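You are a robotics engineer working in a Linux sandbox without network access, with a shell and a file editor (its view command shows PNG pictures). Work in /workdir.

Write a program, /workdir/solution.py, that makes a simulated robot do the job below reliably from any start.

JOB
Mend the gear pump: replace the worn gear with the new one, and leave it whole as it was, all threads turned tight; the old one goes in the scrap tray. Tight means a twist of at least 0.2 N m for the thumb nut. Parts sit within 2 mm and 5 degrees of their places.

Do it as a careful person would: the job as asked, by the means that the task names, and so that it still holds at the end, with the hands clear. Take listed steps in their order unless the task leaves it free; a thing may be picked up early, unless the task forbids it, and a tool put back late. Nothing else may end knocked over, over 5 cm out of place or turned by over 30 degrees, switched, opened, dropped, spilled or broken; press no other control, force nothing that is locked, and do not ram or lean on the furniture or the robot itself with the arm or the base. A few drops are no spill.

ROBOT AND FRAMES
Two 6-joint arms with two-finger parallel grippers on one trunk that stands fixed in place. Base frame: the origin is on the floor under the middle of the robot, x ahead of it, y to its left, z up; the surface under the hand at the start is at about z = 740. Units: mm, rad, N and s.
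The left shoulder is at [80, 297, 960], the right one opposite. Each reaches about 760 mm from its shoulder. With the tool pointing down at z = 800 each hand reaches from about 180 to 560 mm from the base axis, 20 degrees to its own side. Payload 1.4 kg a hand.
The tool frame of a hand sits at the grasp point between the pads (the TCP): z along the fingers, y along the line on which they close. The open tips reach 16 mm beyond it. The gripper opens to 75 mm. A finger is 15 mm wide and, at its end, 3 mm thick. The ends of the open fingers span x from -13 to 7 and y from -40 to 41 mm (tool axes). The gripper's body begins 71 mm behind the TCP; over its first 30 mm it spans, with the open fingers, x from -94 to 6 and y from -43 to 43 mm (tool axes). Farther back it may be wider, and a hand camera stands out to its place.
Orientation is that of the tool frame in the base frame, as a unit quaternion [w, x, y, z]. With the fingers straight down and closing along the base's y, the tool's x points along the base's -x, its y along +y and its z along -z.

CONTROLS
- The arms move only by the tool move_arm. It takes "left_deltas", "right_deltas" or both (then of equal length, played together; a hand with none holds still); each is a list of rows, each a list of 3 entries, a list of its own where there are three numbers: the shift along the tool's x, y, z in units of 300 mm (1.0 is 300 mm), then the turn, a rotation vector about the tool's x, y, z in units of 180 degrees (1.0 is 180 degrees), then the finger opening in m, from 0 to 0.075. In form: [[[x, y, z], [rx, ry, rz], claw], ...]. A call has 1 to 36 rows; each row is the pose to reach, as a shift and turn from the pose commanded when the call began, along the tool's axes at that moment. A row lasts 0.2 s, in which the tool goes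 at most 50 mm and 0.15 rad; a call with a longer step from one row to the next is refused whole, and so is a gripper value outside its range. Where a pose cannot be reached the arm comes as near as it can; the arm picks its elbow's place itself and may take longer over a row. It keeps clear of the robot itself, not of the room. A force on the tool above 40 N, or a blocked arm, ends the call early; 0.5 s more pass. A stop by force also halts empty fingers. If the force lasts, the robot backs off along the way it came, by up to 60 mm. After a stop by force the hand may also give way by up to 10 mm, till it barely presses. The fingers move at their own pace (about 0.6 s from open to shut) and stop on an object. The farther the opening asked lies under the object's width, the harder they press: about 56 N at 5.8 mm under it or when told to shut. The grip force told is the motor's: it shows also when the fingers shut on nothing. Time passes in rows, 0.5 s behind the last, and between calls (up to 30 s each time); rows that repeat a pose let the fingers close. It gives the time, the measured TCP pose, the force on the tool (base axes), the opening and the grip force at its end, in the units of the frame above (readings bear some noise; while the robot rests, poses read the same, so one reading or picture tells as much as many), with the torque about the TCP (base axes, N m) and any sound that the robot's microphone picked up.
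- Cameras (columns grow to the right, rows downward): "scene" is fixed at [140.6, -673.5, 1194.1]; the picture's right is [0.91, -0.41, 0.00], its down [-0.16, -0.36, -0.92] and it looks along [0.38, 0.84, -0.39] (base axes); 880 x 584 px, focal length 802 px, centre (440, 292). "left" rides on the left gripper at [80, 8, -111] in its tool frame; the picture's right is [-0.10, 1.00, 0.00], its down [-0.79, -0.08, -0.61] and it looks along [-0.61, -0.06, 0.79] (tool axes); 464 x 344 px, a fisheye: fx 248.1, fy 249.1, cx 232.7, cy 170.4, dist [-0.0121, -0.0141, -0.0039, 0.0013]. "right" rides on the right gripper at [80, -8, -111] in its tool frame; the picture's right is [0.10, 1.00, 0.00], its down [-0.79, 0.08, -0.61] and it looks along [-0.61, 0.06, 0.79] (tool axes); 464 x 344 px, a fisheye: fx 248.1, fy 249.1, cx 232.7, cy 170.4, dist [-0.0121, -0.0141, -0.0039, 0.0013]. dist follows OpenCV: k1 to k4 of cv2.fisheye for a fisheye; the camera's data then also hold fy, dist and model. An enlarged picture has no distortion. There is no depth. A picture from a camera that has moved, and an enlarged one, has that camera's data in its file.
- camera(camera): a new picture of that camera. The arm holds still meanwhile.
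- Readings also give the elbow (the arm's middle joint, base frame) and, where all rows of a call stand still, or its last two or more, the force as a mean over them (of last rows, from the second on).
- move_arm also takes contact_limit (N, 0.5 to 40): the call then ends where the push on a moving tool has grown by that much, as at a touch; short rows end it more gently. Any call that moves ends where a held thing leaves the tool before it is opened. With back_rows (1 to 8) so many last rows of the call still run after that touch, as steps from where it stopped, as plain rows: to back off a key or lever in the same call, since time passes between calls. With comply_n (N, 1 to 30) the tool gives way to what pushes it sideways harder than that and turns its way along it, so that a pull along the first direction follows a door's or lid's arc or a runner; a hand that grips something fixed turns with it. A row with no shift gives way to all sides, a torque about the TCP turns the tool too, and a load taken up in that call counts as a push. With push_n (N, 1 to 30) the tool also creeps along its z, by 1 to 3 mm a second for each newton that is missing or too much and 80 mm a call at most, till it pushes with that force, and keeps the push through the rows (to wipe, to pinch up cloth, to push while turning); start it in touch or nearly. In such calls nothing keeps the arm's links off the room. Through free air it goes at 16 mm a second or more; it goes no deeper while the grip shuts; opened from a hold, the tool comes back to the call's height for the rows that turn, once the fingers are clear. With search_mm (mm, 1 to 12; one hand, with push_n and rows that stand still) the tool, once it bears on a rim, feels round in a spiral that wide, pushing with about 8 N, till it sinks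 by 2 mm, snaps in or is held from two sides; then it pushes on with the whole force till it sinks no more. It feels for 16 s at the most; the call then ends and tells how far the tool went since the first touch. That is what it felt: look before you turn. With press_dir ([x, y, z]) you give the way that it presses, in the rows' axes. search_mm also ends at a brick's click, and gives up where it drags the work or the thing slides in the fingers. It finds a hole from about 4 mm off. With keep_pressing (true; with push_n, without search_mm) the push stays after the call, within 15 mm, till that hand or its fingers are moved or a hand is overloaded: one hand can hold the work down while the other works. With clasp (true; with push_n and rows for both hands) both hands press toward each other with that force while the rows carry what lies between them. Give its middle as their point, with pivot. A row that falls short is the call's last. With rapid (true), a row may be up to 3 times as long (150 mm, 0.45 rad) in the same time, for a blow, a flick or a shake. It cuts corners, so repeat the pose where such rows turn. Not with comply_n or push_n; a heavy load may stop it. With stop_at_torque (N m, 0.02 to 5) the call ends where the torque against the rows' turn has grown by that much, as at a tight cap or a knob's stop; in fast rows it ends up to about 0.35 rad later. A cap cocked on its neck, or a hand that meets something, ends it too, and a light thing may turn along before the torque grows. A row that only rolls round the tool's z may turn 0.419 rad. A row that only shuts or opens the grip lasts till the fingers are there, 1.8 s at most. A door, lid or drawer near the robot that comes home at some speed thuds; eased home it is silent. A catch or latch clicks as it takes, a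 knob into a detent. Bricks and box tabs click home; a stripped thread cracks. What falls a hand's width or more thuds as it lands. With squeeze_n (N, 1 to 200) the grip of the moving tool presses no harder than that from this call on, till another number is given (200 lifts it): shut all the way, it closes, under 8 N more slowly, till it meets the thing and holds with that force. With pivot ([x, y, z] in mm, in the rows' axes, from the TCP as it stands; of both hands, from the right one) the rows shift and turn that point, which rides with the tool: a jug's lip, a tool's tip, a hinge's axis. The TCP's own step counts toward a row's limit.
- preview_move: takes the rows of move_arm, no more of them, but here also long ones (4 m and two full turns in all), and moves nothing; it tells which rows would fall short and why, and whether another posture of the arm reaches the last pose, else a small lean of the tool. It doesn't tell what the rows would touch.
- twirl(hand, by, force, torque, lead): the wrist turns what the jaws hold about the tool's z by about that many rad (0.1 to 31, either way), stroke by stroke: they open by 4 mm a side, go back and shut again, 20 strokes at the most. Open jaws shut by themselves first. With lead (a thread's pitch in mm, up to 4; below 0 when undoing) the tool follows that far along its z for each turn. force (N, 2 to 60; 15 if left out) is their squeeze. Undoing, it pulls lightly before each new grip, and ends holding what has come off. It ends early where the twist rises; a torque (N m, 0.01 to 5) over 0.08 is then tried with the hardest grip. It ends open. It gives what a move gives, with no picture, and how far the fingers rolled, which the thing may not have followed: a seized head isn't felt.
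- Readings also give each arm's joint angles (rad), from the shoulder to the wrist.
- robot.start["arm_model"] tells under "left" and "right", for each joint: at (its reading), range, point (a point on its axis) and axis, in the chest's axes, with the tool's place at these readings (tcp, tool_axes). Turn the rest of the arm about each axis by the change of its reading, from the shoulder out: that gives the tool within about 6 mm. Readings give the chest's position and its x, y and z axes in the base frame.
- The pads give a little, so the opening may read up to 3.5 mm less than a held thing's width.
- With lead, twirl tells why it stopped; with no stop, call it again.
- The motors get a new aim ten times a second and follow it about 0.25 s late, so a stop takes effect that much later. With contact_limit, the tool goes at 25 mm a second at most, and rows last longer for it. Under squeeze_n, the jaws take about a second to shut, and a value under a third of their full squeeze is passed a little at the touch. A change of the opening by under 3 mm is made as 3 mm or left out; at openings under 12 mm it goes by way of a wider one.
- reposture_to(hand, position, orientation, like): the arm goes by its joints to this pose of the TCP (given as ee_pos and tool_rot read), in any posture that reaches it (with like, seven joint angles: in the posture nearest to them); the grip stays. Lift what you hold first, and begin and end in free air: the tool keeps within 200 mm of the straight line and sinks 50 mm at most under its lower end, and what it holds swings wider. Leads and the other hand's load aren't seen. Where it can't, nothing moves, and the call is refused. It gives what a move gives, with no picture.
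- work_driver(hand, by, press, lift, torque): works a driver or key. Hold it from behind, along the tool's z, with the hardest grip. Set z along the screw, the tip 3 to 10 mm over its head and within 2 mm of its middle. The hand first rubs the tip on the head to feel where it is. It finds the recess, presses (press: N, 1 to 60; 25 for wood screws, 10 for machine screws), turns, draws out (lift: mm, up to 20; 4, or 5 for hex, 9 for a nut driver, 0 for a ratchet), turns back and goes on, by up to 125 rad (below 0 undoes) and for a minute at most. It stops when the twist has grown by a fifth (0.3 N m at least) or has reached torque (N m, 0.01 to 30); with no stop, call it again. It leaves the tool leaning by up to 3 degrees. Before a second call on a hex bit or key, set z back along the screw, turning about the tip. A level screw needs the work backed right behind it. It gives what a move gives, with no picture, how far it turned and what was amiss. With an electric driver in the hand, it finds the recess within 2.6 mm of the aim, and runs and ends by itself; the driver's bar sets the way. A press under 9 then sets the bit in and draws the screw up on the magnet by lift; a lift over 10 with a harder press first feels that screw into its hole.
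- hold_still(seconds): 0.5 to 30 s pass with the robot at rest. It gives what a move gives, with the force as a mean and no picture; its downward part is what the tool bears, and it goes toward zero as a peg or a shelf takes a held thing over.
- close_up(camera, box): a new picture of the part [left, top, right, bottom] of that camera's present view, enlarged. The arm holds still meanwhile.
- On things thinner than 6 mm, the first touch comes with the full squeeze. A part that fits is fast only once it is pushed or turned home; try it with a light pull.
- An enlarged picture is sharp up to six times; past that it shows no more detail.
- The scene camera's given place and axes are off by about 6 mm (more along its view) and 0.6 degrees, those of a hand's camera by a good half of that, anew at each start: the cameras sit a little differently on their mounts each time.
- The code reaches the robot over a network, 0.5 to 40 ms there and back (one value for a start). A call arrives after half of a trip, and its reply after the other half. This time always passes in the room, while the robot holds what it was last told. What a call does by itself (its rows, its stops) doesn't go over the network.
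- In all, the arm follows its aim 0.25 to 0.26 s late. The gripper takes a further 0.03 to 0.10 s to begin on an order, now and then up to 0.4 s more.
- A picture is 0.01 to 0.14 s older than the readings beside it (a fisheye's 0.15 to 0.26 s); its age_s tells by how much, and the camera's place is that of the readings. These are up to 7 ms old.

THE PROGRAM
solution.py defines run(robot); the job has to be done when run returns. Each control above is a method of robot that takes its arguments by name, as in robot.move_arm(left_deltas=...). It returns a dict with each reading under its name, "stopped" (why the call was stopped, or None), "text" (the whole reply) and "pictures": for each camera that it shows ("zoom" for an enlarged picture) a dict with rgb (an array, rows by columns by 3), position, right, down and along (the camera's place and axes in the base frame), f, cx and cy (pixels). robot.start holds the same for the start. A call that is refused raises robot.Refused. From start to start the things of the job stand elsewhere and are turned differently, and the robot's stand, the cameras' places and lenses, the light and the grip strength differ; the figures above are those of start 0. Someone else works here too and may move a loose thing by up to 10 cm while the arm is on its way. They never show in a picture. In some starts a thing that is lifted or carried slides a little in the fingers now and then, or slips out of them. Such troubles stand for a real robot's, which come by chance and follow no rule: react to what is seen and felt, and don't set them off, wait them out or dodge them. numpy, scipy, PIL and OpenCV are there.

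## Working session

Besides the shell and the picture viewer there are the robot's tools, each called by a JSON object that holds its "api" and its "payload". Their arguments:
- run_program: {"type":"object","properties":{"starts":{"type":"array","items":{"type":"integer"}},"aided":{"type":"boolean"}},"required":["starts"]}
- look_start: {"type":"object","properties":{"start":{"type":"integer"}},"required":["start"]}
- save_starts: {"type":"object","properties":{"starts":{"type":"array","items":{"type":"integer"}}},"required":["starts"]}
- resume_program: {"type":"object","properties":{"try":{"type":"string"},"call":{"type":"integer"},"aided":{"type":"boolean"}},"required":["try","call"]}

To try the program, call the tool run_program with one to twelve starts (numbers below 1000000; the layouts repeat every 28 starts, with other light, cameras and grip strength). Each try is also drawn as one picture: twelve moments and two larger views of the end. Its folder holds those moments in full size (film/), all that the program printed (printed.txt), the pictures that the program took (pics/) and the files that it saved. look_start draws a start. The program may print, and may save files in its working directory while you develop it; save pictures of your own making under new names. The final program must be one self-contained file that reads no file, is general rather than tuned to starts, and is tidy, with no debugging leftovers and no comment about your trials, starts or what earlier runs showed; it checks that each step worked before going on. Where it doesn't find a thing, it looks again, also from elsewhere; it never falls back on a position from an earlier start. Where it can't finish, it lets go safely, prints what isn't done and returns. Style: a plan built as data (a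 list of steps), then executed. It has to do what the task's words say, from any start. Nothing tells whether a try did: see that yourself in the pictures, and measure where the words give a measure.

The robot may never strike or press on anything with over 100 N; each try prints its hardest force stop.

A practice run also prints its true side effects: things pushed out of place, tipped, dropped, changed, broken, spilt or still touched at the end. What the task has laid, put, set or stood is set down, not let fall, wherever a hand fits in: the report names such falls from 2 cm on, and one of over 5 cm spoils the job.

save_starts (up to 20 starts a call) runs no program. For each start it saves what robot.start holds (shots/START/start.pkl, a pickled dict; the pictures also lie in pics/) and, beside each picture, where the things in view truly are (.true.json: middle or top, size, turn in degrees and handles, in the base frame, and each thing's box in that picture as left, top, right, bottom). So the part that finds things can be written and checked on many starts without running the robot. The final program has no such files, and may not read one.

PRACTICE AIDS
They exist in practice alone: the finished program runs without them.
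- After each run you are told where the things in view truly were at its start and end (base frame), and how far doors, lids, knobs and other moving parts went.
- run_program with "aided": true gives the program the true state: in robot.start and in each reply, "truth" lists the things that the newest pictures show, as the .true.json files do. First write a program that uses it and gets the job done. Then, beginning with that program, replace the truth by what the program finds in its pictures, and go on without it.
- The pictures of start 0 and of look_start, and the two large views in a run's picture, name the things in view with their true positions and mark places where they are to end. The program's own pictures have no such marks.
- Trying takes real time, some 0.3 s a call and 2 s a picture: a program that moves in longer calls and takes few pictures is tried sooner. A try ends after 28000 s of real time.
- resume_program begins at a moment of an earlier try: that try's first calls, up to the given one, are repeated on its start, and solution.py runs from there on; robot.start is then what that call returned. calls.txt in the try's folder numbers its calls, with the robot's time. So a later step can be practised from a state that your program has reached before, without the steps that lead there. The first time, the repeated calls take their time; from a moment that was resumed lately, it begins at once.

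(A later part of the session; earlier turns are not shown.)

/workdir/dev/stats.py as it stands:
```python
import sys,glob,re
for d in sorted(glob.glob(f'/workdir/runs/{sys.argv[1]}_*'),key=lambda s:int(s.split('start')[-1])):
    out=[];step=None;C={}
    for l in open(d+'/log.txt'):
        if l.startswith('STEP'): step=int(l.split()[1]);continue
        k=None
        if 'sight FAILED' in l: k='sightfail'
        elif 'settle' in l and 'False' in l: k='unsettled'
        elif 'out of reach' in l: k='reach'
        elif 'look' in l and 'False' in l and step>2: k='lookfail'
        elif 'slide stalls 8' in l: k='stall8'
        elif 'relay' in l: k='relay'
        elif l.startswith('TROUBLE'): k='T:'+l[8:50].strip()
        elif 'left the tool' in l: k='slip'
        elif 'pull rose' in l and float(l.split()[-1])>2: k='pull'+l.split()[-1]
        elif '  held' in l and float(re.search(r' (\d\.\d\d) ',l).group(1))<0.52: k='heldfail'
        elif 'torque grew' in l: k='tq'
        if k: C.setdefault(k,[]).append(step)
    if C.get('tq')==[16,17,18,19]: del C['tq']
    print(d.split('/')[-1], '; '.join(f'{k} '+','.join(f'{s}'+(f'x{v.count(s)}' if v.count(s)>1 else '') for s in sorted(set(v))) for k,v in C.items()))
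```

{"api": "run_program", "payload": {"starts": [5,6,8,12,13,15,16,19,20,22,25,27]}}

```text
start 5: the program crashed; ended at 55 s after 41 calls; force stops 0; side effects: none; picture: runs/025_start5/film.png
truly, at the start (base frame, mm): new gear middle [453.0, -130.0, 768.0], turned 123.0 degrees; beige wear plate middle [538.0, 130.0, 786.0], turned -90.0 degrees; pump cover middle [538.0, 130.0, 801.0], turned -90.0 degrees; thumb nut middle [511.0, 176.0, 810.0], turned -90.0 degrees; thumb nut middle [565.0, 176.0, 810.0], turned -90.0 degrees; thumb nut middle [511.0, 84.0, 810.0], turned -90.0 degrees; thumb nut middle [565.0, 84.0, 810.0], turned -90.0 degrees; scrap top [617.0, -112.0, 744.0], turned -101.0 degrees; gear holder middle [518.0, -90.0, 749.0], turned -90.0 degrees; scrap tray middle [617.0, -112.0, 754.0], turned -101.0 degrees
truly, at the end (base frame, mm): new gear middle [453.0, -130.0, 768.0], turned 123.0 degrees; beige wear plate middle [538.0, 130.0, 786.0], turned -90.0 degrees; pump cover middle [538.0, 130.0, 801.0], turned -90.0 degrees; thumb nut middle [511.0, 176.0, 810.0], turned -90.0 degrees; thumb nut middle [565.0, 176.0, 810.0], turned -90.0 degrees; thumb nut middle [511.0, 84.0, 810.0], turned -90.0 degrees; thumb nut middle [565.0, 84.0, 810.0], turned -90.0 degrees; scrap top [617.0, -112.0, 744.0], turned -101.0 degrees; gear holder middle [518.0, -90.0, 749.0], turned -90.0 degrees; scrap tray middle [617.0, -112.0, 754.0], turned -101.0 degrees; green lead middle [458.0, -588.0, 743.0]; green plug middle [577.0, -562.0, 747.0], turned -90.0 degrees; green plug middle [577.0, -614.0, 747.0], turned -90.0 degrees
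Traceback (most recent call last):
  File "solution.py", line 1775, in run
    play(Job(Counting(robot)), 0, 25)
    ~~~~^^^^^^^^^^^^^^^^^^^^^^^^^^^^^
  File "solution.py", line 1767, in play
    action(job, *args)
    ~~~~~~^^^^^^^^^^^^
  File "solution.py", line 1412, in lay_out_new_gear
    self.bring_near(self.left, self.new_gear, Seat(self.pump, pose([0, 0, 75]), 0), range(0, 30, 5))
    ~~~~~~~~~~~~~~~^^^^^^^^^^^^^^^^^^^^^^^^^^^^^^^^^^^^^^^^^^^^^^^^^^^^^^^^^^^^^^^^^^^^^^^^^^^^^^^^^
  File "solution.py", line 1342, in bring_near
    for rest in (rest for rest in thing.kind.rests + (TIPPING,) * (tilt > 150) if rest < tilt + 10):
                                                     ~~~~~~~~~~~^~~~~~~~~~~~~~
TypeError: can't multiply sequence by non-int of type 'numpy.bool'

start 6: the program ran to its end; ended at 1220 s after 570 calls; force stops 0; side effects: none; picture: runs/025_start6/film.png
truly, at the start (base frame, mm): new gear middle [555.0, 65.0, 768.0], turned 100.0 degrees; beige wear plate middle [438.0, 180.0, 786.0], turned -90.0 degrees; pump cover middle [438.0, 180.0, 801.0], turned -90.0 degrees; thumb nut middle [411.0, 226.0, 810.0], turned -90.0 degrees; thumb nut middle [465.0, 226.0, 810.0], turned -90.0 degrees; thumb nut middle [411.0, 134.0, 810.0], turned -90.0 degrees; thumb nut middle [465.0, 134.0, 810.0], turned -90.0 degrees; scrap top [538.0, -200.0, 744.0], turned -90.0 degrees; gear holder middle [418.0, -40.0, 749.0], turned -90.0 degrees; scrap tray middle [538.0, -200.0, 754.0], turned -90.0 degrees; leaflet middle [718.0, 160.0, 873.0], turned -91.0 degrees
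truly, at the end (base frame, mm): steel gear middle [438.0, 198.0, 778.0], turned -92.0 degrees; new gear middle [555.0, 65.0, 768.0], turned 100.0 degrees; beige wear plate middle [497.0, 444.0, 744.0], turned 15.0 degrees; pump cover middle [374.0, 516.0, 751.0], turned 30.0 degrees; thumb nut middle [358.0, 403.0, 752.0], turned -95.0 degrees; thumb nut middle [458.0, 322.0, 752.0], turned -109.0 degrees; thumb nut middle [373.0, 328.0, 752.0], turned -135.0 degrees; thumb nut middle [414.0, 373.0, 752.0], turned -77.0 degrees; worn gear middle [437.0, 167.0, 790.0], turned -75.0 degrees; scrap top [538.0, -200.0, 744.0], turned -90.0 degrees; green lead middle [358.0, -538.0, 743.0]; green plug middle [477.0, -512.0, 747.0], turned -90.0 degrees; green plug middle [477.0, -564.0, 747.0], turned -90.0 degrees; yellow plug middle [474.0, -616.0, 747.0], turned -90.0 degrees; leaflet middle [718.0, 160.0, 873.0], turned -91.0 degrees; scrap tray middle [538.0, -200.0, 754.0], turned -90.0 degrees
TROUBLE 11 the worn gear slipped out of the fingers
TROUBLE 11 the worn gear was not found
TROUBLE 11 the worn gear was not found
TROUBLE 11 the worn gear was not found

start 8: the program ran to its end; ended at 1968 s after 962 calls; force stops 0; side effects: none; picture: runs/025_start8/film.png
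truly, at the start (base frame, mm): new gear middle [268.0, 235.0, 768.0], turned -164.0 degrees; beige wear plate middle [388.0, 180.0, 786.0], turned -90.0 degrees; pump cover middle [388.0, 180.0, 801.0], turned -90.0 degrees; thumb nut middle [361.0, 226.0, 810.0], turned -90.0 degrees; thumb nut middle [415.0, 226.0, 810.0], turned -90.0 degrees; thumb nut middle [361.0, 134.0, 810.0], turned -90.0 degrees; thumb nut middle [415.0, 134.0, 810.0], turned -90.0 degrees; scrap top [488.0, -200.0, 744.0], turned -90.0 degrees; gear holder middle [368.0, -40.0, 749.0], turned -90.0 degrees; scrap tray middle [488.0, -200.0, 754.0], turned -90.0 degrees; leaflet middle [608.0, 106.0, 873.0], turned -92.0 degrees
truly, at the end (base frame, mm): new gear middle [388.0, 162.0, 778.0], turned 166.0 degrees; beige wear plate middle [388.0, 180.0, 786.0], turned -90.0 degrees; pump cover middle [388.0, 180.0, 801.0], turned -90.0 degrees; thumb nut middle [361.0, 226.0, 810.0], turned -19.0 degrees; thumb nut middle [415.0, 226.0, 810.0], turned -102.0 degrees; thumb nut middle [361.0, 134.0, 810.0], turned -89.0 degrees; thumb nut middle [415.0, 134.0, 810.0], turned -82.0 degrees; worn gear middle [488.0, -199.0, 772.0], turned -166.0 degrees; scrap top [488.0, -200.0, 744.0], turned -90.0 degrees; green lead middle [308.0, -538.0, 743.0]; green plug middle [427.0, -512.0, 747.0], turned -90.0 degrees; green plug middle [427.0, -564.0, 747.0], turned -90.0 degrees; yellow plug middle [424.0, -616.0, 747.0], turned -90.0 degrees; scrap tray middle [488.0, -200.0, 754.0], turned -90.0 degrees; gear holder middle [368.0, -40.0, 749.0], turned -90.0 degrees

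start 12: the program crashed; ended at 60 s after 44 calls; force stops 0; side effects: none; picture: runs/025_start12/film.png
truly, at the start (base frame, mm): new gear middle [405.0, -205.0, 768.0], turned -75.0 degrees; beige wear plate middle [488.0, 180.0, 786.0], turned -90.0 degrees; pump cover middle [488.0, 180.0, 801.0], turned -90.0 degrees; thumb nut middle [461.0, 226.0, 810.0], turned -90.0 degrees; thumb nut middle [515.0, 226.0, 810.0], turned -90.0 degrees; thumb nut middle [461.0, 134.0, 810.0], turned -90.0 degrees; thumb nut middle [515.0, 134.0, 810.0], turned -90.0 degrees; scrap top [588.0, -200.0, 744.0], turned -90.0 degrees; gear holder middle [468.0, -40.0, 749.0], turned -90.0 degrees; scrap tray middle [588.0, -200.0, 754.0], turned -90.0 degrees; leaflet middle [678.0, 134.0, 873.0], turned -89.0 degrees
truly, at the end (base frame, mm): new gear middle [405.0, -205.0, 768.0], turned -75.0 degrees; beige wear plate middle [488.0, 180.0, 786.0], turned -90.0 degrees; pump cover middle [488.0, 180.0, 801.0], turned -90.0 degrees; thumb nut middle [461.0, 226.0, 810.0], turned -90.0 degrees; thumb nut middle [515.0, 226.0, 810.0], turned -90.0 degrees; thumb nut middle [461.0, 134.0, 810.0], turned -90.0 degrees; thumb nut middle [515.0, 134.0, 810.0], turned -90.0 degrees; scrap top [588.0, -200.0, 744.0], turned -90.0 degrees; gear holder middle [468.0, -40.0, 749.0], turned -90.0 degrees; green lead middle [408.0, -538.0, 743.0]; green plug middle [527.0, -512.0, 747.0], turned -90.0 degrees; scrap tray middle [588.0, -200.0, 754.0], turned -90.0 degrees; leaflet middle [678.0, 134.0, 873.0], turned -89.0 degrees; green plug middle [527.0, -564.0, 747.0], turned -90.0 degrees; yellow plug middle [524.0, -616.0, 747.0], turned -90.0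 degrees
Traceback (most recent call last):
  File "solution.py", line 1775, in run
    play(Job(Counting(robot)), 0, 25)
    ~~~~^^^^^^^^^^^^^^^^^^^^^^^^^^^^^
  File "solution.py", line 1767, in play
    action(job, *args)
    ~~~~~~^^^^^^^^^^^^
  File "solution.py", line 1412, in lay_out_new_gear
    self.bring_near(self.left, self.new_gear, Seat(self.pump, pose([0, 0, 75]), 0), range(0, 30, 5))
    ~~~~~~~~~~~~~~~^^^^^^^^^^^^^^^^^^^^^^^^^^^^^^^^^^^^^^^^^^^^^^^^^^^^^^^^^^^^^^^^^^^^^^^^^^^^^^^^^
  File "solution.py", line 1342, in bring_near
    for rest in (rest for rest in thing.kind.rests + (TIPPING,) * (tilt > 150) if rest < tilt + 10):
                                                     ~~~~~~~~~~~^~~~~~~~~~~~~~
TypeError: can't multiply sequence by non-int of type 'numpy.bool'

start 13: the program crashed; ended at 55 s after 41 calls; force stops 0; side effects: none; picture: runs/025_start13/film.png
truly, at the start (base frame, mm): new gear middle [423.0, 179.0, 759.0], turned 15.0 degrees; beige wear plate middle [538.0, 230.0, 786.0], turned -90.0 degrees; pump cover middle [538.0, 230.0, 801.0], turned -90.0 degrees; thumb nut middle [511.0, 276.0, 810.0], turned -90.0 degrees; thumb nut middle [565.0, 276.0, 810.0], turned -90.0 degrees; thumb nut middle [511.0, 184.0, 810.0], turned -90.0 degrees; thumb nut middle [565.0, 184.0, 810.0], turned -90.0 degrees; scrap top [638.0, -150.0, 744.0], turned -90.0 degrees; gear holder middle [406.0, 27.0, 749.0], turned -98.0 degrees
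truly, at the end (base frame, mm): new gear middle [423.0, 179.0, 759.0], turned 15.0 degrees; beige wear plate middle [538.0, 230.0, 786.0], turned -90.0 degrees; pump cover middle [538.0, 230.0, 801.0], turned -90.0 degrees; thumb nut middle [511.0, 276.0, 810.0], turned -90.0 degrees; thumb nut middle [565.0, 276.0, 810.0], turned -90.0 degrees; thumb nut middle [511.0, 184.0, 810.0], turned -90.0 degrees; thumb nut middle [565.0, 184.0, 810.0], turned -90.0 degrees; scrap top [638.0, -150.0, 744.0], turned -90.0 degrees; gear holder middle [406.0, 27.0, 749.0], turned -98.0 degrees; green lead middle [459.0, -488.0, 743.0]; scrap tray middle [638.0, -150.0, 754.0], turned -90.0 degrees; green plug middle [577.0, -462.0, 747.0], turned -90.0 degrees; green plug middle [577.0, -514.0, 747.0], turned -90.0 degrees; yellow plug middle [574.0, -566.0, 747.0], turned -90.0 degrees; leaflet middle [743.0, 265.0, 873.0], turned -91.0 degrees
Traceback (most recent call last):
  File "solution.py", line 1775, in run
    play(Job(Counting(robot)), 0, 25)
    ~~~~^^^^^^^^^^^^^^^^^^^^^^^^^^^^^
  File "solution.py", line 1767, in play
    action(job, *args)
    ~~~~~~^^^^^^^^^^^^
  File "solution.py", line 1412, in lay_out_new_gear
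    self.bring_near(self.left, self.new_gear, Seat(self.pump, pose([0, 0, 75]), 0), range(0, 30, 5))
    ~~~~~~~~~~~~~~~^^^^^^^^^^^^^^^^^^^^^^^^^^^^^^^^^^^^^^^^^^^^^^^^^^^^^^^^^^^^^^^^^^^^^^^^^^^^^^^^^
  File "solution.py", line 1342, in bring_near
    for rest in (rest for rest in thing.kind.rests + (TIPPING,) * (tilt > 150) if rest < tilt + 10):
                                                     ~~~~~~~~~~~^~~~~~~~~~~~~~
TypeError: can't multiply sequence by non-int of type 'numpy.bool'

start 15: the program ran to its end; ended at 978 s after 468 calls; force stops 0; side effects: none; picture: runs/025_start15/film.png
truly, at the start (base frame, mm): new gear middle [298.0, 132.0, 768.0], turned 128.0 degrees; beige wear plate middle [438.0, 280.0, 786.0], turned -90.0 degrees; pump cover middle [438.0, 280.0, 801.0], turned -90.0 degrees; thumb nut middle [411.0, 326.0, 810.0], turned -90.0 degrees; thumb nut middle [465.0, 326.0, 810.0], turned -90.0 degrees; thumb nut middle [411.0, 234.0, 810.0], turned -90.0 degrees; thumb nut middle [465.0, 234.0, 810.0], turned -90.0 degrees; scrap top [538.0, -100.0, 744.0], turned -90.0 degrees; green plug middle [477.0, -412.0, 747.0], turned -90.0 degrees; green lead middle [359.0, -438.0, 743.0]; green plug middle [477.0, -464.0, 747.0], turned -90.0 degrees; yellow plug middle [474.0, -516.0, 747.0], turned -90.0 degrees; scrap tray middle [538.0, -100.0, 754.0], turned -90.0 degrees; gear holder middle [418.0, 60.0, 749.0], turned -90.0 degrees; leaflet middle [636.0, 200.0, 873.0], turned -84.0 degrees
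truly, at the end (base frame, mm): steel gear middle [438.0, 298.0, 778.0], turned -91.0 degrees; new gear middle [438.0, 262.0, 778.0], turned 166.0 degrees; beige wear plate middle [595.0, 512.0, 744.0], turned 31.0 degrees; pump cover middle [312.0, 12.0, 751.0], turned -45.0 degrees; thumb nut middle [415.0, 478.0, 752.0], turned -94.0 degrees; thumb nut middle [371.0, 431.0, 752.0], turned -96.0 degrees; thumb nut middle [458.0, 425.0, 752.0], turned -151.0 degrees; thumb nut middle [376.0, 526.0, 752.0], turned -79.0 degrees; worn gear middle [538.0, -101.0, 772.0], turned -150.0 degrees; scrap top [538.0, -100.0, 744.0], turned -90.0 degrees; green lead middle [359.0, -438.0, 743.0]; green plug middle [477.0, -412.0, 747.0], turned -90.0 degrees; green plug middle [477.0, -464.0, 747.0], turned -90.0 degrees; yellow plug middle [474.0, -516.0, 747.0], turned -90.0 degrees; leaflet middle [639.0, 200.0, 873.0], turned -85.0 degrees; scrap tray middle [538.0, -100.0, 754.0], turned -90.0 degrees
TROUBLE 14 the wear plate was not seen where it had been
TROUBLE 14 neither arm can bring the wear plate to its place
TROUBLE 14 neither arm can bring the wear plate to its place
TROUBLE 14 neither arm can bring the wear plate to its place

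start 16: the program ran to its end; ended at 1974 s after 972 calls; force stops 0; side effects: none; picture: runs/025_start16/film.png
truly, at the start (base frame, mm): new gear middle [549.0, 27.0, 768.0], turned -121.0 degrees; beige wear plate middle [438.0, 180.0, 786.0], turned -90.0 degrees; pump cover middle [438.0, 180.0, 801.0], turned -90.0 degrees; thumb nut middle [411.0, 226.0, 810.0], turned -90.0 degrees; thumb nut middle [465.0, 226.0, 810.0], turned -90.0 degrees; thumb nut middle [411.0, 134.0, 810.0], turned -90.0 degrees; thumb nut middle [465.0, 134.0, 810.0], turned -90.0 degrees; scrap top [538.0, -200.0, 744.0], turned -90.0 degrees; gear holder middle [418.0, -40.0, 749.0], turned -90.0 degrees; scrap tray middle [538.0, -200.0, 754.0], turned -90.0 degrees; leaflet middle [709.0, 99.0, 873.0], turned -88.0 degrees
truly, at the end (base frame, mm): new gear middle [438.0, 162.0, 778.0], turned -134.0 degrees; beige wear plate middle [438.0, 180.0, 786.0], turned -91.0 degrees; pump cover middle [438.0, 180.0, 801.0], turned -90.0 degrees; thumb nut middle [411.0, 226.0, 810.0], turned -85.0 degrees; thumb nut middle [465.0, 226.0, 810.0], turned -71.0 degrees; thumb nut middle [411.0, 134.0, 810.0], turned -81.0 degrees; thumb nut middle [465.0, 134.0, 810.0], turned -90.0 degrees; worn gear middle [537.0, -201.0, 772.0], turned -166.0 degrees; scrap top [538.0, -200.0, 744.0], turned -90.0 degrees; green lead middle [358.0, -538.0, 743.0]; green plug middle [477.0, -512.0, 747.0], turned -90.0 degrees; green plug middle [477.0, -564.0, 747.0], turned -90.0 degrees; yellow plug middle [474.0, -616.0, 747.0], turned -90.0 degrees; scrap tray middle [538.0, -200.0, 754.0], turned -90.0 degrees; gear holder middle [418.0, -40.0, 749.0],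 turned -90.0 degrees
TROUBLE 9 the wear plate did not come up

start 19: the program ran to its end; ended at 1905 s after 967 calls; force stops 0; side effects: none; picture: runs/025_start19/film.png
truly, at the start (base frame, mm): new gear middle [501.0, 140.0, 768.0], turned -162.0 degrees; beige wear plate middle [438.0, 280.0, 786.0], turned -90.0 degrees; pump cover middle [438.0, 280.0, 801.0], turned -90.0 degrees; thumb nut middle [411.0, 326.0, 810.0], turned -90.0 degrees; thumb nut middle [465.0, 326.0, 810.0], turned -90.0 degrees; thumb nut middle [411.0, 234.0, 810.0], turned -90.0 degrees; thumb nut middle [465.0, 234.0, 810.0], turned -90.0 degrees; scrap top [538.0, -100.0, 744.0], turned -90.0 degrees; gear holder middle [418.0, 60.0, 749.0], turned -90.0 degrees; scrap tray middle [538.0, -100.0, 754.0], turned -90.0 degrees
truly, at the end (base frame, mm): new gear middle [438.0, 262.0, 778.0], turned -165.0 degrees; beige wear plate middle [438.0, 280.0, 786.0], turned -90.0 degrees; pump cover middle [438.0, 280.0, 801.0], turned -90.0 degrees; thumb nut middle [411.0, 326.0, 810.0], turned -104.0 degrees; thumb nut middle [465.0, 326.0, 810.0], turned -101.0 degrees; thumb nut middle [411.0, 234.0, 810.0], turned -114.0 degrees; thumb nut middle [465.0, 234.0, 810.0], turned -116.0 degrees; worn gear middle [535.0, -101.0, 772.0], turned -136.0 degrees; scrap top [538.0, -100.0, 744.0], turned -90.0 degrees; green lead middle [359.0, -438.0, 743.0]; green plug middle [477.0, -412.0, 747.0], turned -90.0 degrees; green plug middle [477.0, -464.0, 747.0], turned -90.0 degrees; yellow plug middle [474.0, -516.0, 747.0], turned -90.0 degrees; gear holder middle [418.0, 60.0, 749.0], turned -90.0 degrees; scrap tray middle [538.0, -100.0,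 754.0], turned -90.0 degrees

start 20: the program ran to its end; ended at 1916 s after 1001 calls; force stops 0; side effects: none; picture: runs/025_start20/film.png
truly, at the start (base frame, mm): new gear middle [386.0, 133.0, 768.0], turned -87.0 degrees; beige wear plate middle [488.0, 230.0, 786.0], turned -90.0 degrees; pump cover middle [488.0, 230.0, 801.0], turned -90.0 degrees; thumb nut middle [461.0, 276.0, 810.0], turned -90.0 degrees; thumb nut middle [515.0, 276.0, 810.0], turned -90.0 degrees; thumb nut middle [461.0, 184.0, 810.0], turned -90.0 degrees; thumb nut middle [515.0, 184.0, 810.0], turned -90.0 degrees; scrap top [588.0, -150.0, 744.0], turned -90.0 degrees; gear holder middle [468.0, 10.0, 749.0], turned -90.0 degrees; scrap tray middle [588.0, -150.0, 754.0], turned -90.0 degrees
truly, at the end (base frame, mm): new gear middle [488.0, 212.0, 778.0], turned -75.0 degrees; beige wear plate middle [488.0, 230.0, 786.0], turned -90.0 degrees; pump cover middle [488.0, 230.0, 801.0], turned -90.0 degrees; thumb nut middle [461.0, 276.0, 810.0], turned -103.0 degrees; thumb nut middle [515.0, 276.0, 810.0], turned -97.0 degrees; thumb nut middle [461.0, 184.0, 810.0], turned -90.0 degrees; thumb nut middle [515.0, 184.0, 810.0], turned -85.0 degrees; worn gear middle [585.0, -154.0, 772.0], turned -135.0 degrees; scrap top [588.0, -150.0, 744.0], turned -90.0 degrees; green lead middle [409.0, -488.0, 743.0]; green plug middle [527.0, -462.0, 747.0], turned -90.0 degrees; green plug middle [527.0, -514.0, 747.0], turned -90.0 degrees; yellow plug middle [524.0, -566.0, 747.0], turned -90.0 degrees

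start 22: the program crashed; ended at 57 s after 42 calls; force stops 0; side effects: none; picture: runs/025_start22/film.png
truly, at the start (base frame, mm): new gear middle [434.0, -24.0, 759.0], turned 75.0 degrees; beige wear plate middle [538.0, 130.0, 786.0], turned -90.0 degrees; pump cover middle [538.0, 130.0, 801.0], turned -90.0 degrees; thumb nut middle [511.0, 176.0, 810.0], turned -90.0 degrees; thumb nut middle [565.0, 176.0, 810.0], turned -90.0 degrees; thumb nut middle [511.0, 84.0, 810.0], turned -90.0 degrees; thumb nut middle [565.0, 84.0, 810.0], turned -90.0 degrees; scrap top [638.0, -250.0, 744.0], turned -90.0 degrees; gear holder middle [489.0, -84.0, 749.0], turned -128.0 degrees
truly, at the end (base frame, mm): new gear middle [434.0, -24.0, 759.0], turned 75.0 degrees; beige wear plate middle [538.0, 130.0, 786.0], turned -90.0 degrees; pump cover middle [538.0, 130.0, 801.0], turned -90.0 degrees; thumb nut middle [511.0, 176.0, 810.0], turned -90.0 degrees; thumb nut middle [565.0, 176.0, 810.0], turned -90.0 degrees; thumb nut middle [511.0, 84.0, 810.0], turned -90.0 degrees; thumb nut middle [565.0, 84.0, 810.0], turned -90.0 degrees; scrap top [638.0, -250.0, 744.0], turned -90.0 degrees; gear holder middle [489.0, -84.0, 749.0], turned -128.0 degrees; green lead middle [459.0, -588.0, 743.0]; leaflet middle [726.0, 83.0, 873.0], turned -98.0 degrees; scrap tray middle [638.0, -250.0, 754.0], turned -90.0 degrees; green plug middle [577.0, -562.0, 747.0], turned -90.0 degrees; green plug middle [577.0, -614.0, 747.0], turned -90.0 degrees
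Traceback (most recent call last):
  File "solution.py", line 1775, in run
    play(Job(Counting(robot)), 0, 25)
    ~~~~^^^^^^^^^^^^^^^^^^^^^^^^^^^^^
  File "solution.py", line 1767, in play
    action(job, *args)
    ~~~~~~^^^^^^^^^^^^
  File "solution.py", line 1412, in lay_out_new_gear
    self.bring_near(self.left, self.new_gear, Seat(self.pump, pose([0, 0, 75]), 0), range(0, 30, 5))
    ~~~~~~~~~~~~~~~^^^^^^^^^^^^^^^^^^^^^^^^^^^^^^^^^^^^^^^^^^^^^^^^^^^^^^^^^^^^^^^^^^^^^^^^^^^^^^^^^
  File "solution.py", line 1342, in bring_near
    for rest in (rest for rest in thing.kind.rests + (TIPPING,) * (tilt > 150) if rest < tilt + 10):
                                                     ~~~~~~~~~~~^~~~~~~~~~~~~~
TypeError: can't multiply sequence by non-int of type 'numpy.bool'

start 25: the program crashed; ended at 56 s after 41 calls; force stops 0; side effects: none; picture: runs/025_start25/film.png
truly, at the start (base frame, mm): new gear middle [597.0, -161.0, 768.0], turned -21.0 degrees; beige wear plate middle [488.0, 130.0, 786.0], turned -90.0 degrees; pump cover middle [488.0, 130.0, 801.0], turned -90.0 degrees; thumb nut middle [461.0, 176.0, 810.0], turned -90.0 degrees; thumb nut middle [515.0, 176.0, 810.0], turned -90.0 degrees; thumb nut middle [461.0, 84.0, 810.0], turned -90.0 degrees; thumb nut middle [515.0, 84.0, 810.0], turned -90.0 degrees; scrap top [576.0, -47.0, 744.0], turned -88.0 degrees; gear holder middle [468.0, -90.0, 749.0], turned -90.0 degrees; scrap tray middle [576.0, -47.0, 754.0], turned -88.0 degrees
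truly, at the end (base frame, mm): new gear middle [597.0, -161.0, 768.0], turned -21.0 degrees; beige wear plate middle [488.0, 130.0, 786.0], turned -90.0 degrees; pump cover middle [488.0, 130.0, 801.0], turned -90.0 degrees; thumb nut middle [461.0, 176.0, 810.0], turned -90.0 degrees; thumb nut middle [515.0, 176.0, 810.0], turned -90.0 degrees; thumb nut middle [461.0, 84.0, 810.0], turned -90.0 degrees; thumb nut middle [515.0, 84.0, 810.0], turned -90.0 degrees; scrap top [576.0, -47.0, 744.0], turned -88.0 degrees; gear holder middle [468.0, -90.0, 749.0], turned -90.0 degrees; scrap tray middle [576.0, -47.0, 754.0], turned -88.0 degrees; green lead middle [408.0, -588.0, 743.0]; green plug middle [527.0, -562.0, 747.0], turned -90.0 degrees; green plug middle [527.0, -614.0, 747.0], turned -90.0 degrees; yellow plug middle [524.0, -666.0, 747.0], turned -90.0 degrees; leaflet middle [747.0, -15.0, 873.0], turned -89.0 degrees
Traceback (most recent call last):
  File "solution.py", line 1775, in run
    play(Job(Counting(robot)), 0, 25)
    ~~~~^^^^^^^^^^^^^^^^^^^^^^^^^^^^^
  File "solution.py", line 1767, in play
    action(job, *args)
    ~~~~~~^^^^^^^^^^^^
  File "solution.py", line 1412, in lay_out_new_gear
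    self.bring_near(self.left, self.new_gear, Seat(self.pump, pose([0, 0, 75]), 0), range(0, 30, 5))
    ~~~~~~~~~~~~~~~^^^^^^^^^^^^^^^^^^^^^^^^^^^^^^^^^^^^^^^^^^^^^^^^^^^^^^^^^^^^^^^^^^^^^^^^^^^^^^^^^
  File "solution.py", line 1342, in bring_near
    for rest in (rest for rest in thing.kind.rests + (TIPPING,) * (tilt > 150) if rest < tilt + 10):
                                                     ~~~~~~~~~~~^~~~~~~~~~~~~~
TypeError: can't multiply sequence by non-int of type 'numpy.bool'

start 27: the program ran to its end; ended at 1958 s after 953 calls; force stops 0; side effects: none; picture: runs/025_start27/film.png
truly, at the start (base frame, mm): new gear middle [342.0, 123.0, 768.0], turned -56.0 degrees; beige wear plate middle [438.0, 230.0, 786.0], turned -90.0 degrees; pump cover middle [438.0, 230.0, 801.0], turned -90.0 degrees; thumb nut middle [411.0, 276.0, 810.0], turned -90.0 degrees; thumb nut middle [465.0, 276.0, 810.0], turned -90.0 degrees; thumb nut middle [411.0, 184.0, 810.0], turned -90.0 degrees; thumb nut middle [465.0, 184.0, 810.0], turned -90.0 degrees; scrap top [538.0, -150.0, 744.0], turned -90.0 degrees; gear holder middle [418.0, 10.0, 749.0], turned -90.0 degrees; scrap tray middle [538.0, -150.0, 754.0], turned -90.0 degrees; leaflet middle [682.0, 179.0, 873.0], turned -79.0 degrees
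truly, at the end (base frame, mm): beige wear plate middle [438.0, 230.0, 786.0], turned -90.0 degrees; pump cover middle [438.0, 230.0, 801.0], turned -90.0 degrees; thumb nut middle [411.0, 276.0, 810.0], turned -107.0 degrees; thumb nut middle [465.0, 276.0, 810.0], turned -32.0 degrees; thumb nut middle [411.0, 184.0, 810.0], turned -55.0 degrees; thumb nut middle [465.0, 184.0, 810.0], turned -85.0 degrees; worn gear middle [538.0, -150.0, 772.0], turned -133.0 degrees; scrap top [538.0, -150.0, 744.0], turned -90.0 degrees; green lead middle [359.0, -488.0, 743.0]; green plug middle [477.0, -462.0, 747.0], turned -90.0 degrees; green plug middle [477.0, -514.0, 747.0], turned -90.0 degrees; yellow plug middle [474.0, -566.0, 747.0], turned -90.0 degrees; scrap tray middle [538.0, -150.0, 754.0], turned -90.0 degrees
TROUBLE 16 the thumb nut was not seen where it had been
```

```bash
cd /workdir/dev; python stats.py 025; grep -A2 SLIP ../runs/025_*/log.txt | grep -v TROUBLE | cut -c1-200
```

```text
025_start5 
025_start6 slip 11; T:the worn gear slipped out of the fingers 11; lookfail 11x108; T:the worn gear was not found 11x3
025_start8 unsettled 16
025_start12 
025_start13 
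025_start15 lookfail 14x2; T:the wear plate was not seen where it had b 14; T:neither arm can bring the wear plate to it 14x3
025_start16 T:the wear plate did not come up 9; unsettled 11,17,19x2
025_start19 unsettled 5,15,17x2
025_start20 unsettled 6,8,12,13,17; reach 12
025_start22 
025_start25 
025_start27 unsettled 13,16x2,18; lookfail 16x2; T:the thumb nut was not seen where it had be 16
../runs/025_start6/log.txt:   SLIP worn gear at [441.32 152.57 826.79] since 8.7 from [440.53 156.99 751.  ] call 352
../runs/025_start6/log.txt-  look worn gear False 0.43 315/308 at [697.12 122.48 759.43] tilt 90 yaw 107
```

```bash
cd /workdir/dev; sed -i 's/thing.kind.rests + (TIPPING,) \* (tilt > 150) if rest < tilt + 10/(TIPPING,) + thing.kind.rests if rest < tilt + 10 and (rest != TIPPING or tilt > 150)/' job.py; grep -n "  way\|STEP 1[1-4]\|look wear\|look cover\|look scrap\|direct" ../runs/025_start15/log.txt | cut -c1-130 | head -30; ls ../runs/025_start6/film ../runs/025_start15/film | tr '\n' ' '; python - <<'EOF'
from PIL import Image
import glob
a=Image.open(sorted(glob.glob('/workdir/runs/025_start6/film/11*'))[0]);b=Image.open(sorted(glob.glob('/workdir/runs/025_start15/film/11*'))[0])
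M=Image.new('RGB',(1100,420));M.paste(a.crop((250,180,530,400)).resize((530,416),Image.LANCZOS),(0,0));M.paste(b.resize((570,378)),(530,0));M.save('/tmp/m.png')
EOF
```

```text
15:  look scrap tray True 0.51 359/359 at [532.45 -88.55 742.42] tilt 1 yaw 91
20:  direct new gear cost 0.67 [-44.98  10.  ]
179:  way 1.6708456309940534 [-89.21  10.  ] [312.  12. 740.]
193:  way 1.8853625451405067 [-89.21  15.  ] [516. 516. 740.]
211:STEP 11 take out the worn gear call 326 t 797.7
212:  way 0.9115465550403814 [15.01 15.  ] [ 328. -128.  740.]
225:STEP 12 put the worn gear in the scrap tray call 353 t 829.0
226:  look scrap tray True 0.68 330/330 at [540.05 -83.76 746.3 ] tilt 2 yaw 91
230:  direct worn gear cost 1.01 [30.02 20.  ]
245:STEP 13 fit the new gear call 399 t 885.7
248:  direct new gear cost 1.00 [-44.98  10.  ]
284:STEP 14 put the wear plate back call 459 t 964.5
285:  direct wear plate cost 1.87 [31. 15.]
286:  look wear plate False 0.10 299/332 at [540.01 548.44 742.38] tilt 2 yaw -49
287:  look wear plate False 0.12 347/348 at [540.82 512.81 740.21] tilt 1 yaw 3
289:  look wear plate True 0.89 351/351 at [594.14 514.37 740.41] tilt 0 yaw 121
290:  direct wear plate cost inf [0. 0.]
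292:  direct wear plate cost inf [0. 0.]
294:  direct wear plate cost inf [0. 0.]
../runs/025_start15/film: 00_0s.png 01_38s.png 02_62s.png 03_105s.png 04_150s.png 05_227s.png 06_288s.png 07_412s.png 08_583s.png 09_765s.png 10_850s.png 11_978s.png  ../runs/025_start6/film: 00_0s.png 01_37s.png 02_80s.png 03_124s.png 04_183s.png 05_267s.png 06_427s.png 07_602s.png 08_795s.png 09_934s.png 10_1095s.png 11_1220s.png 
```

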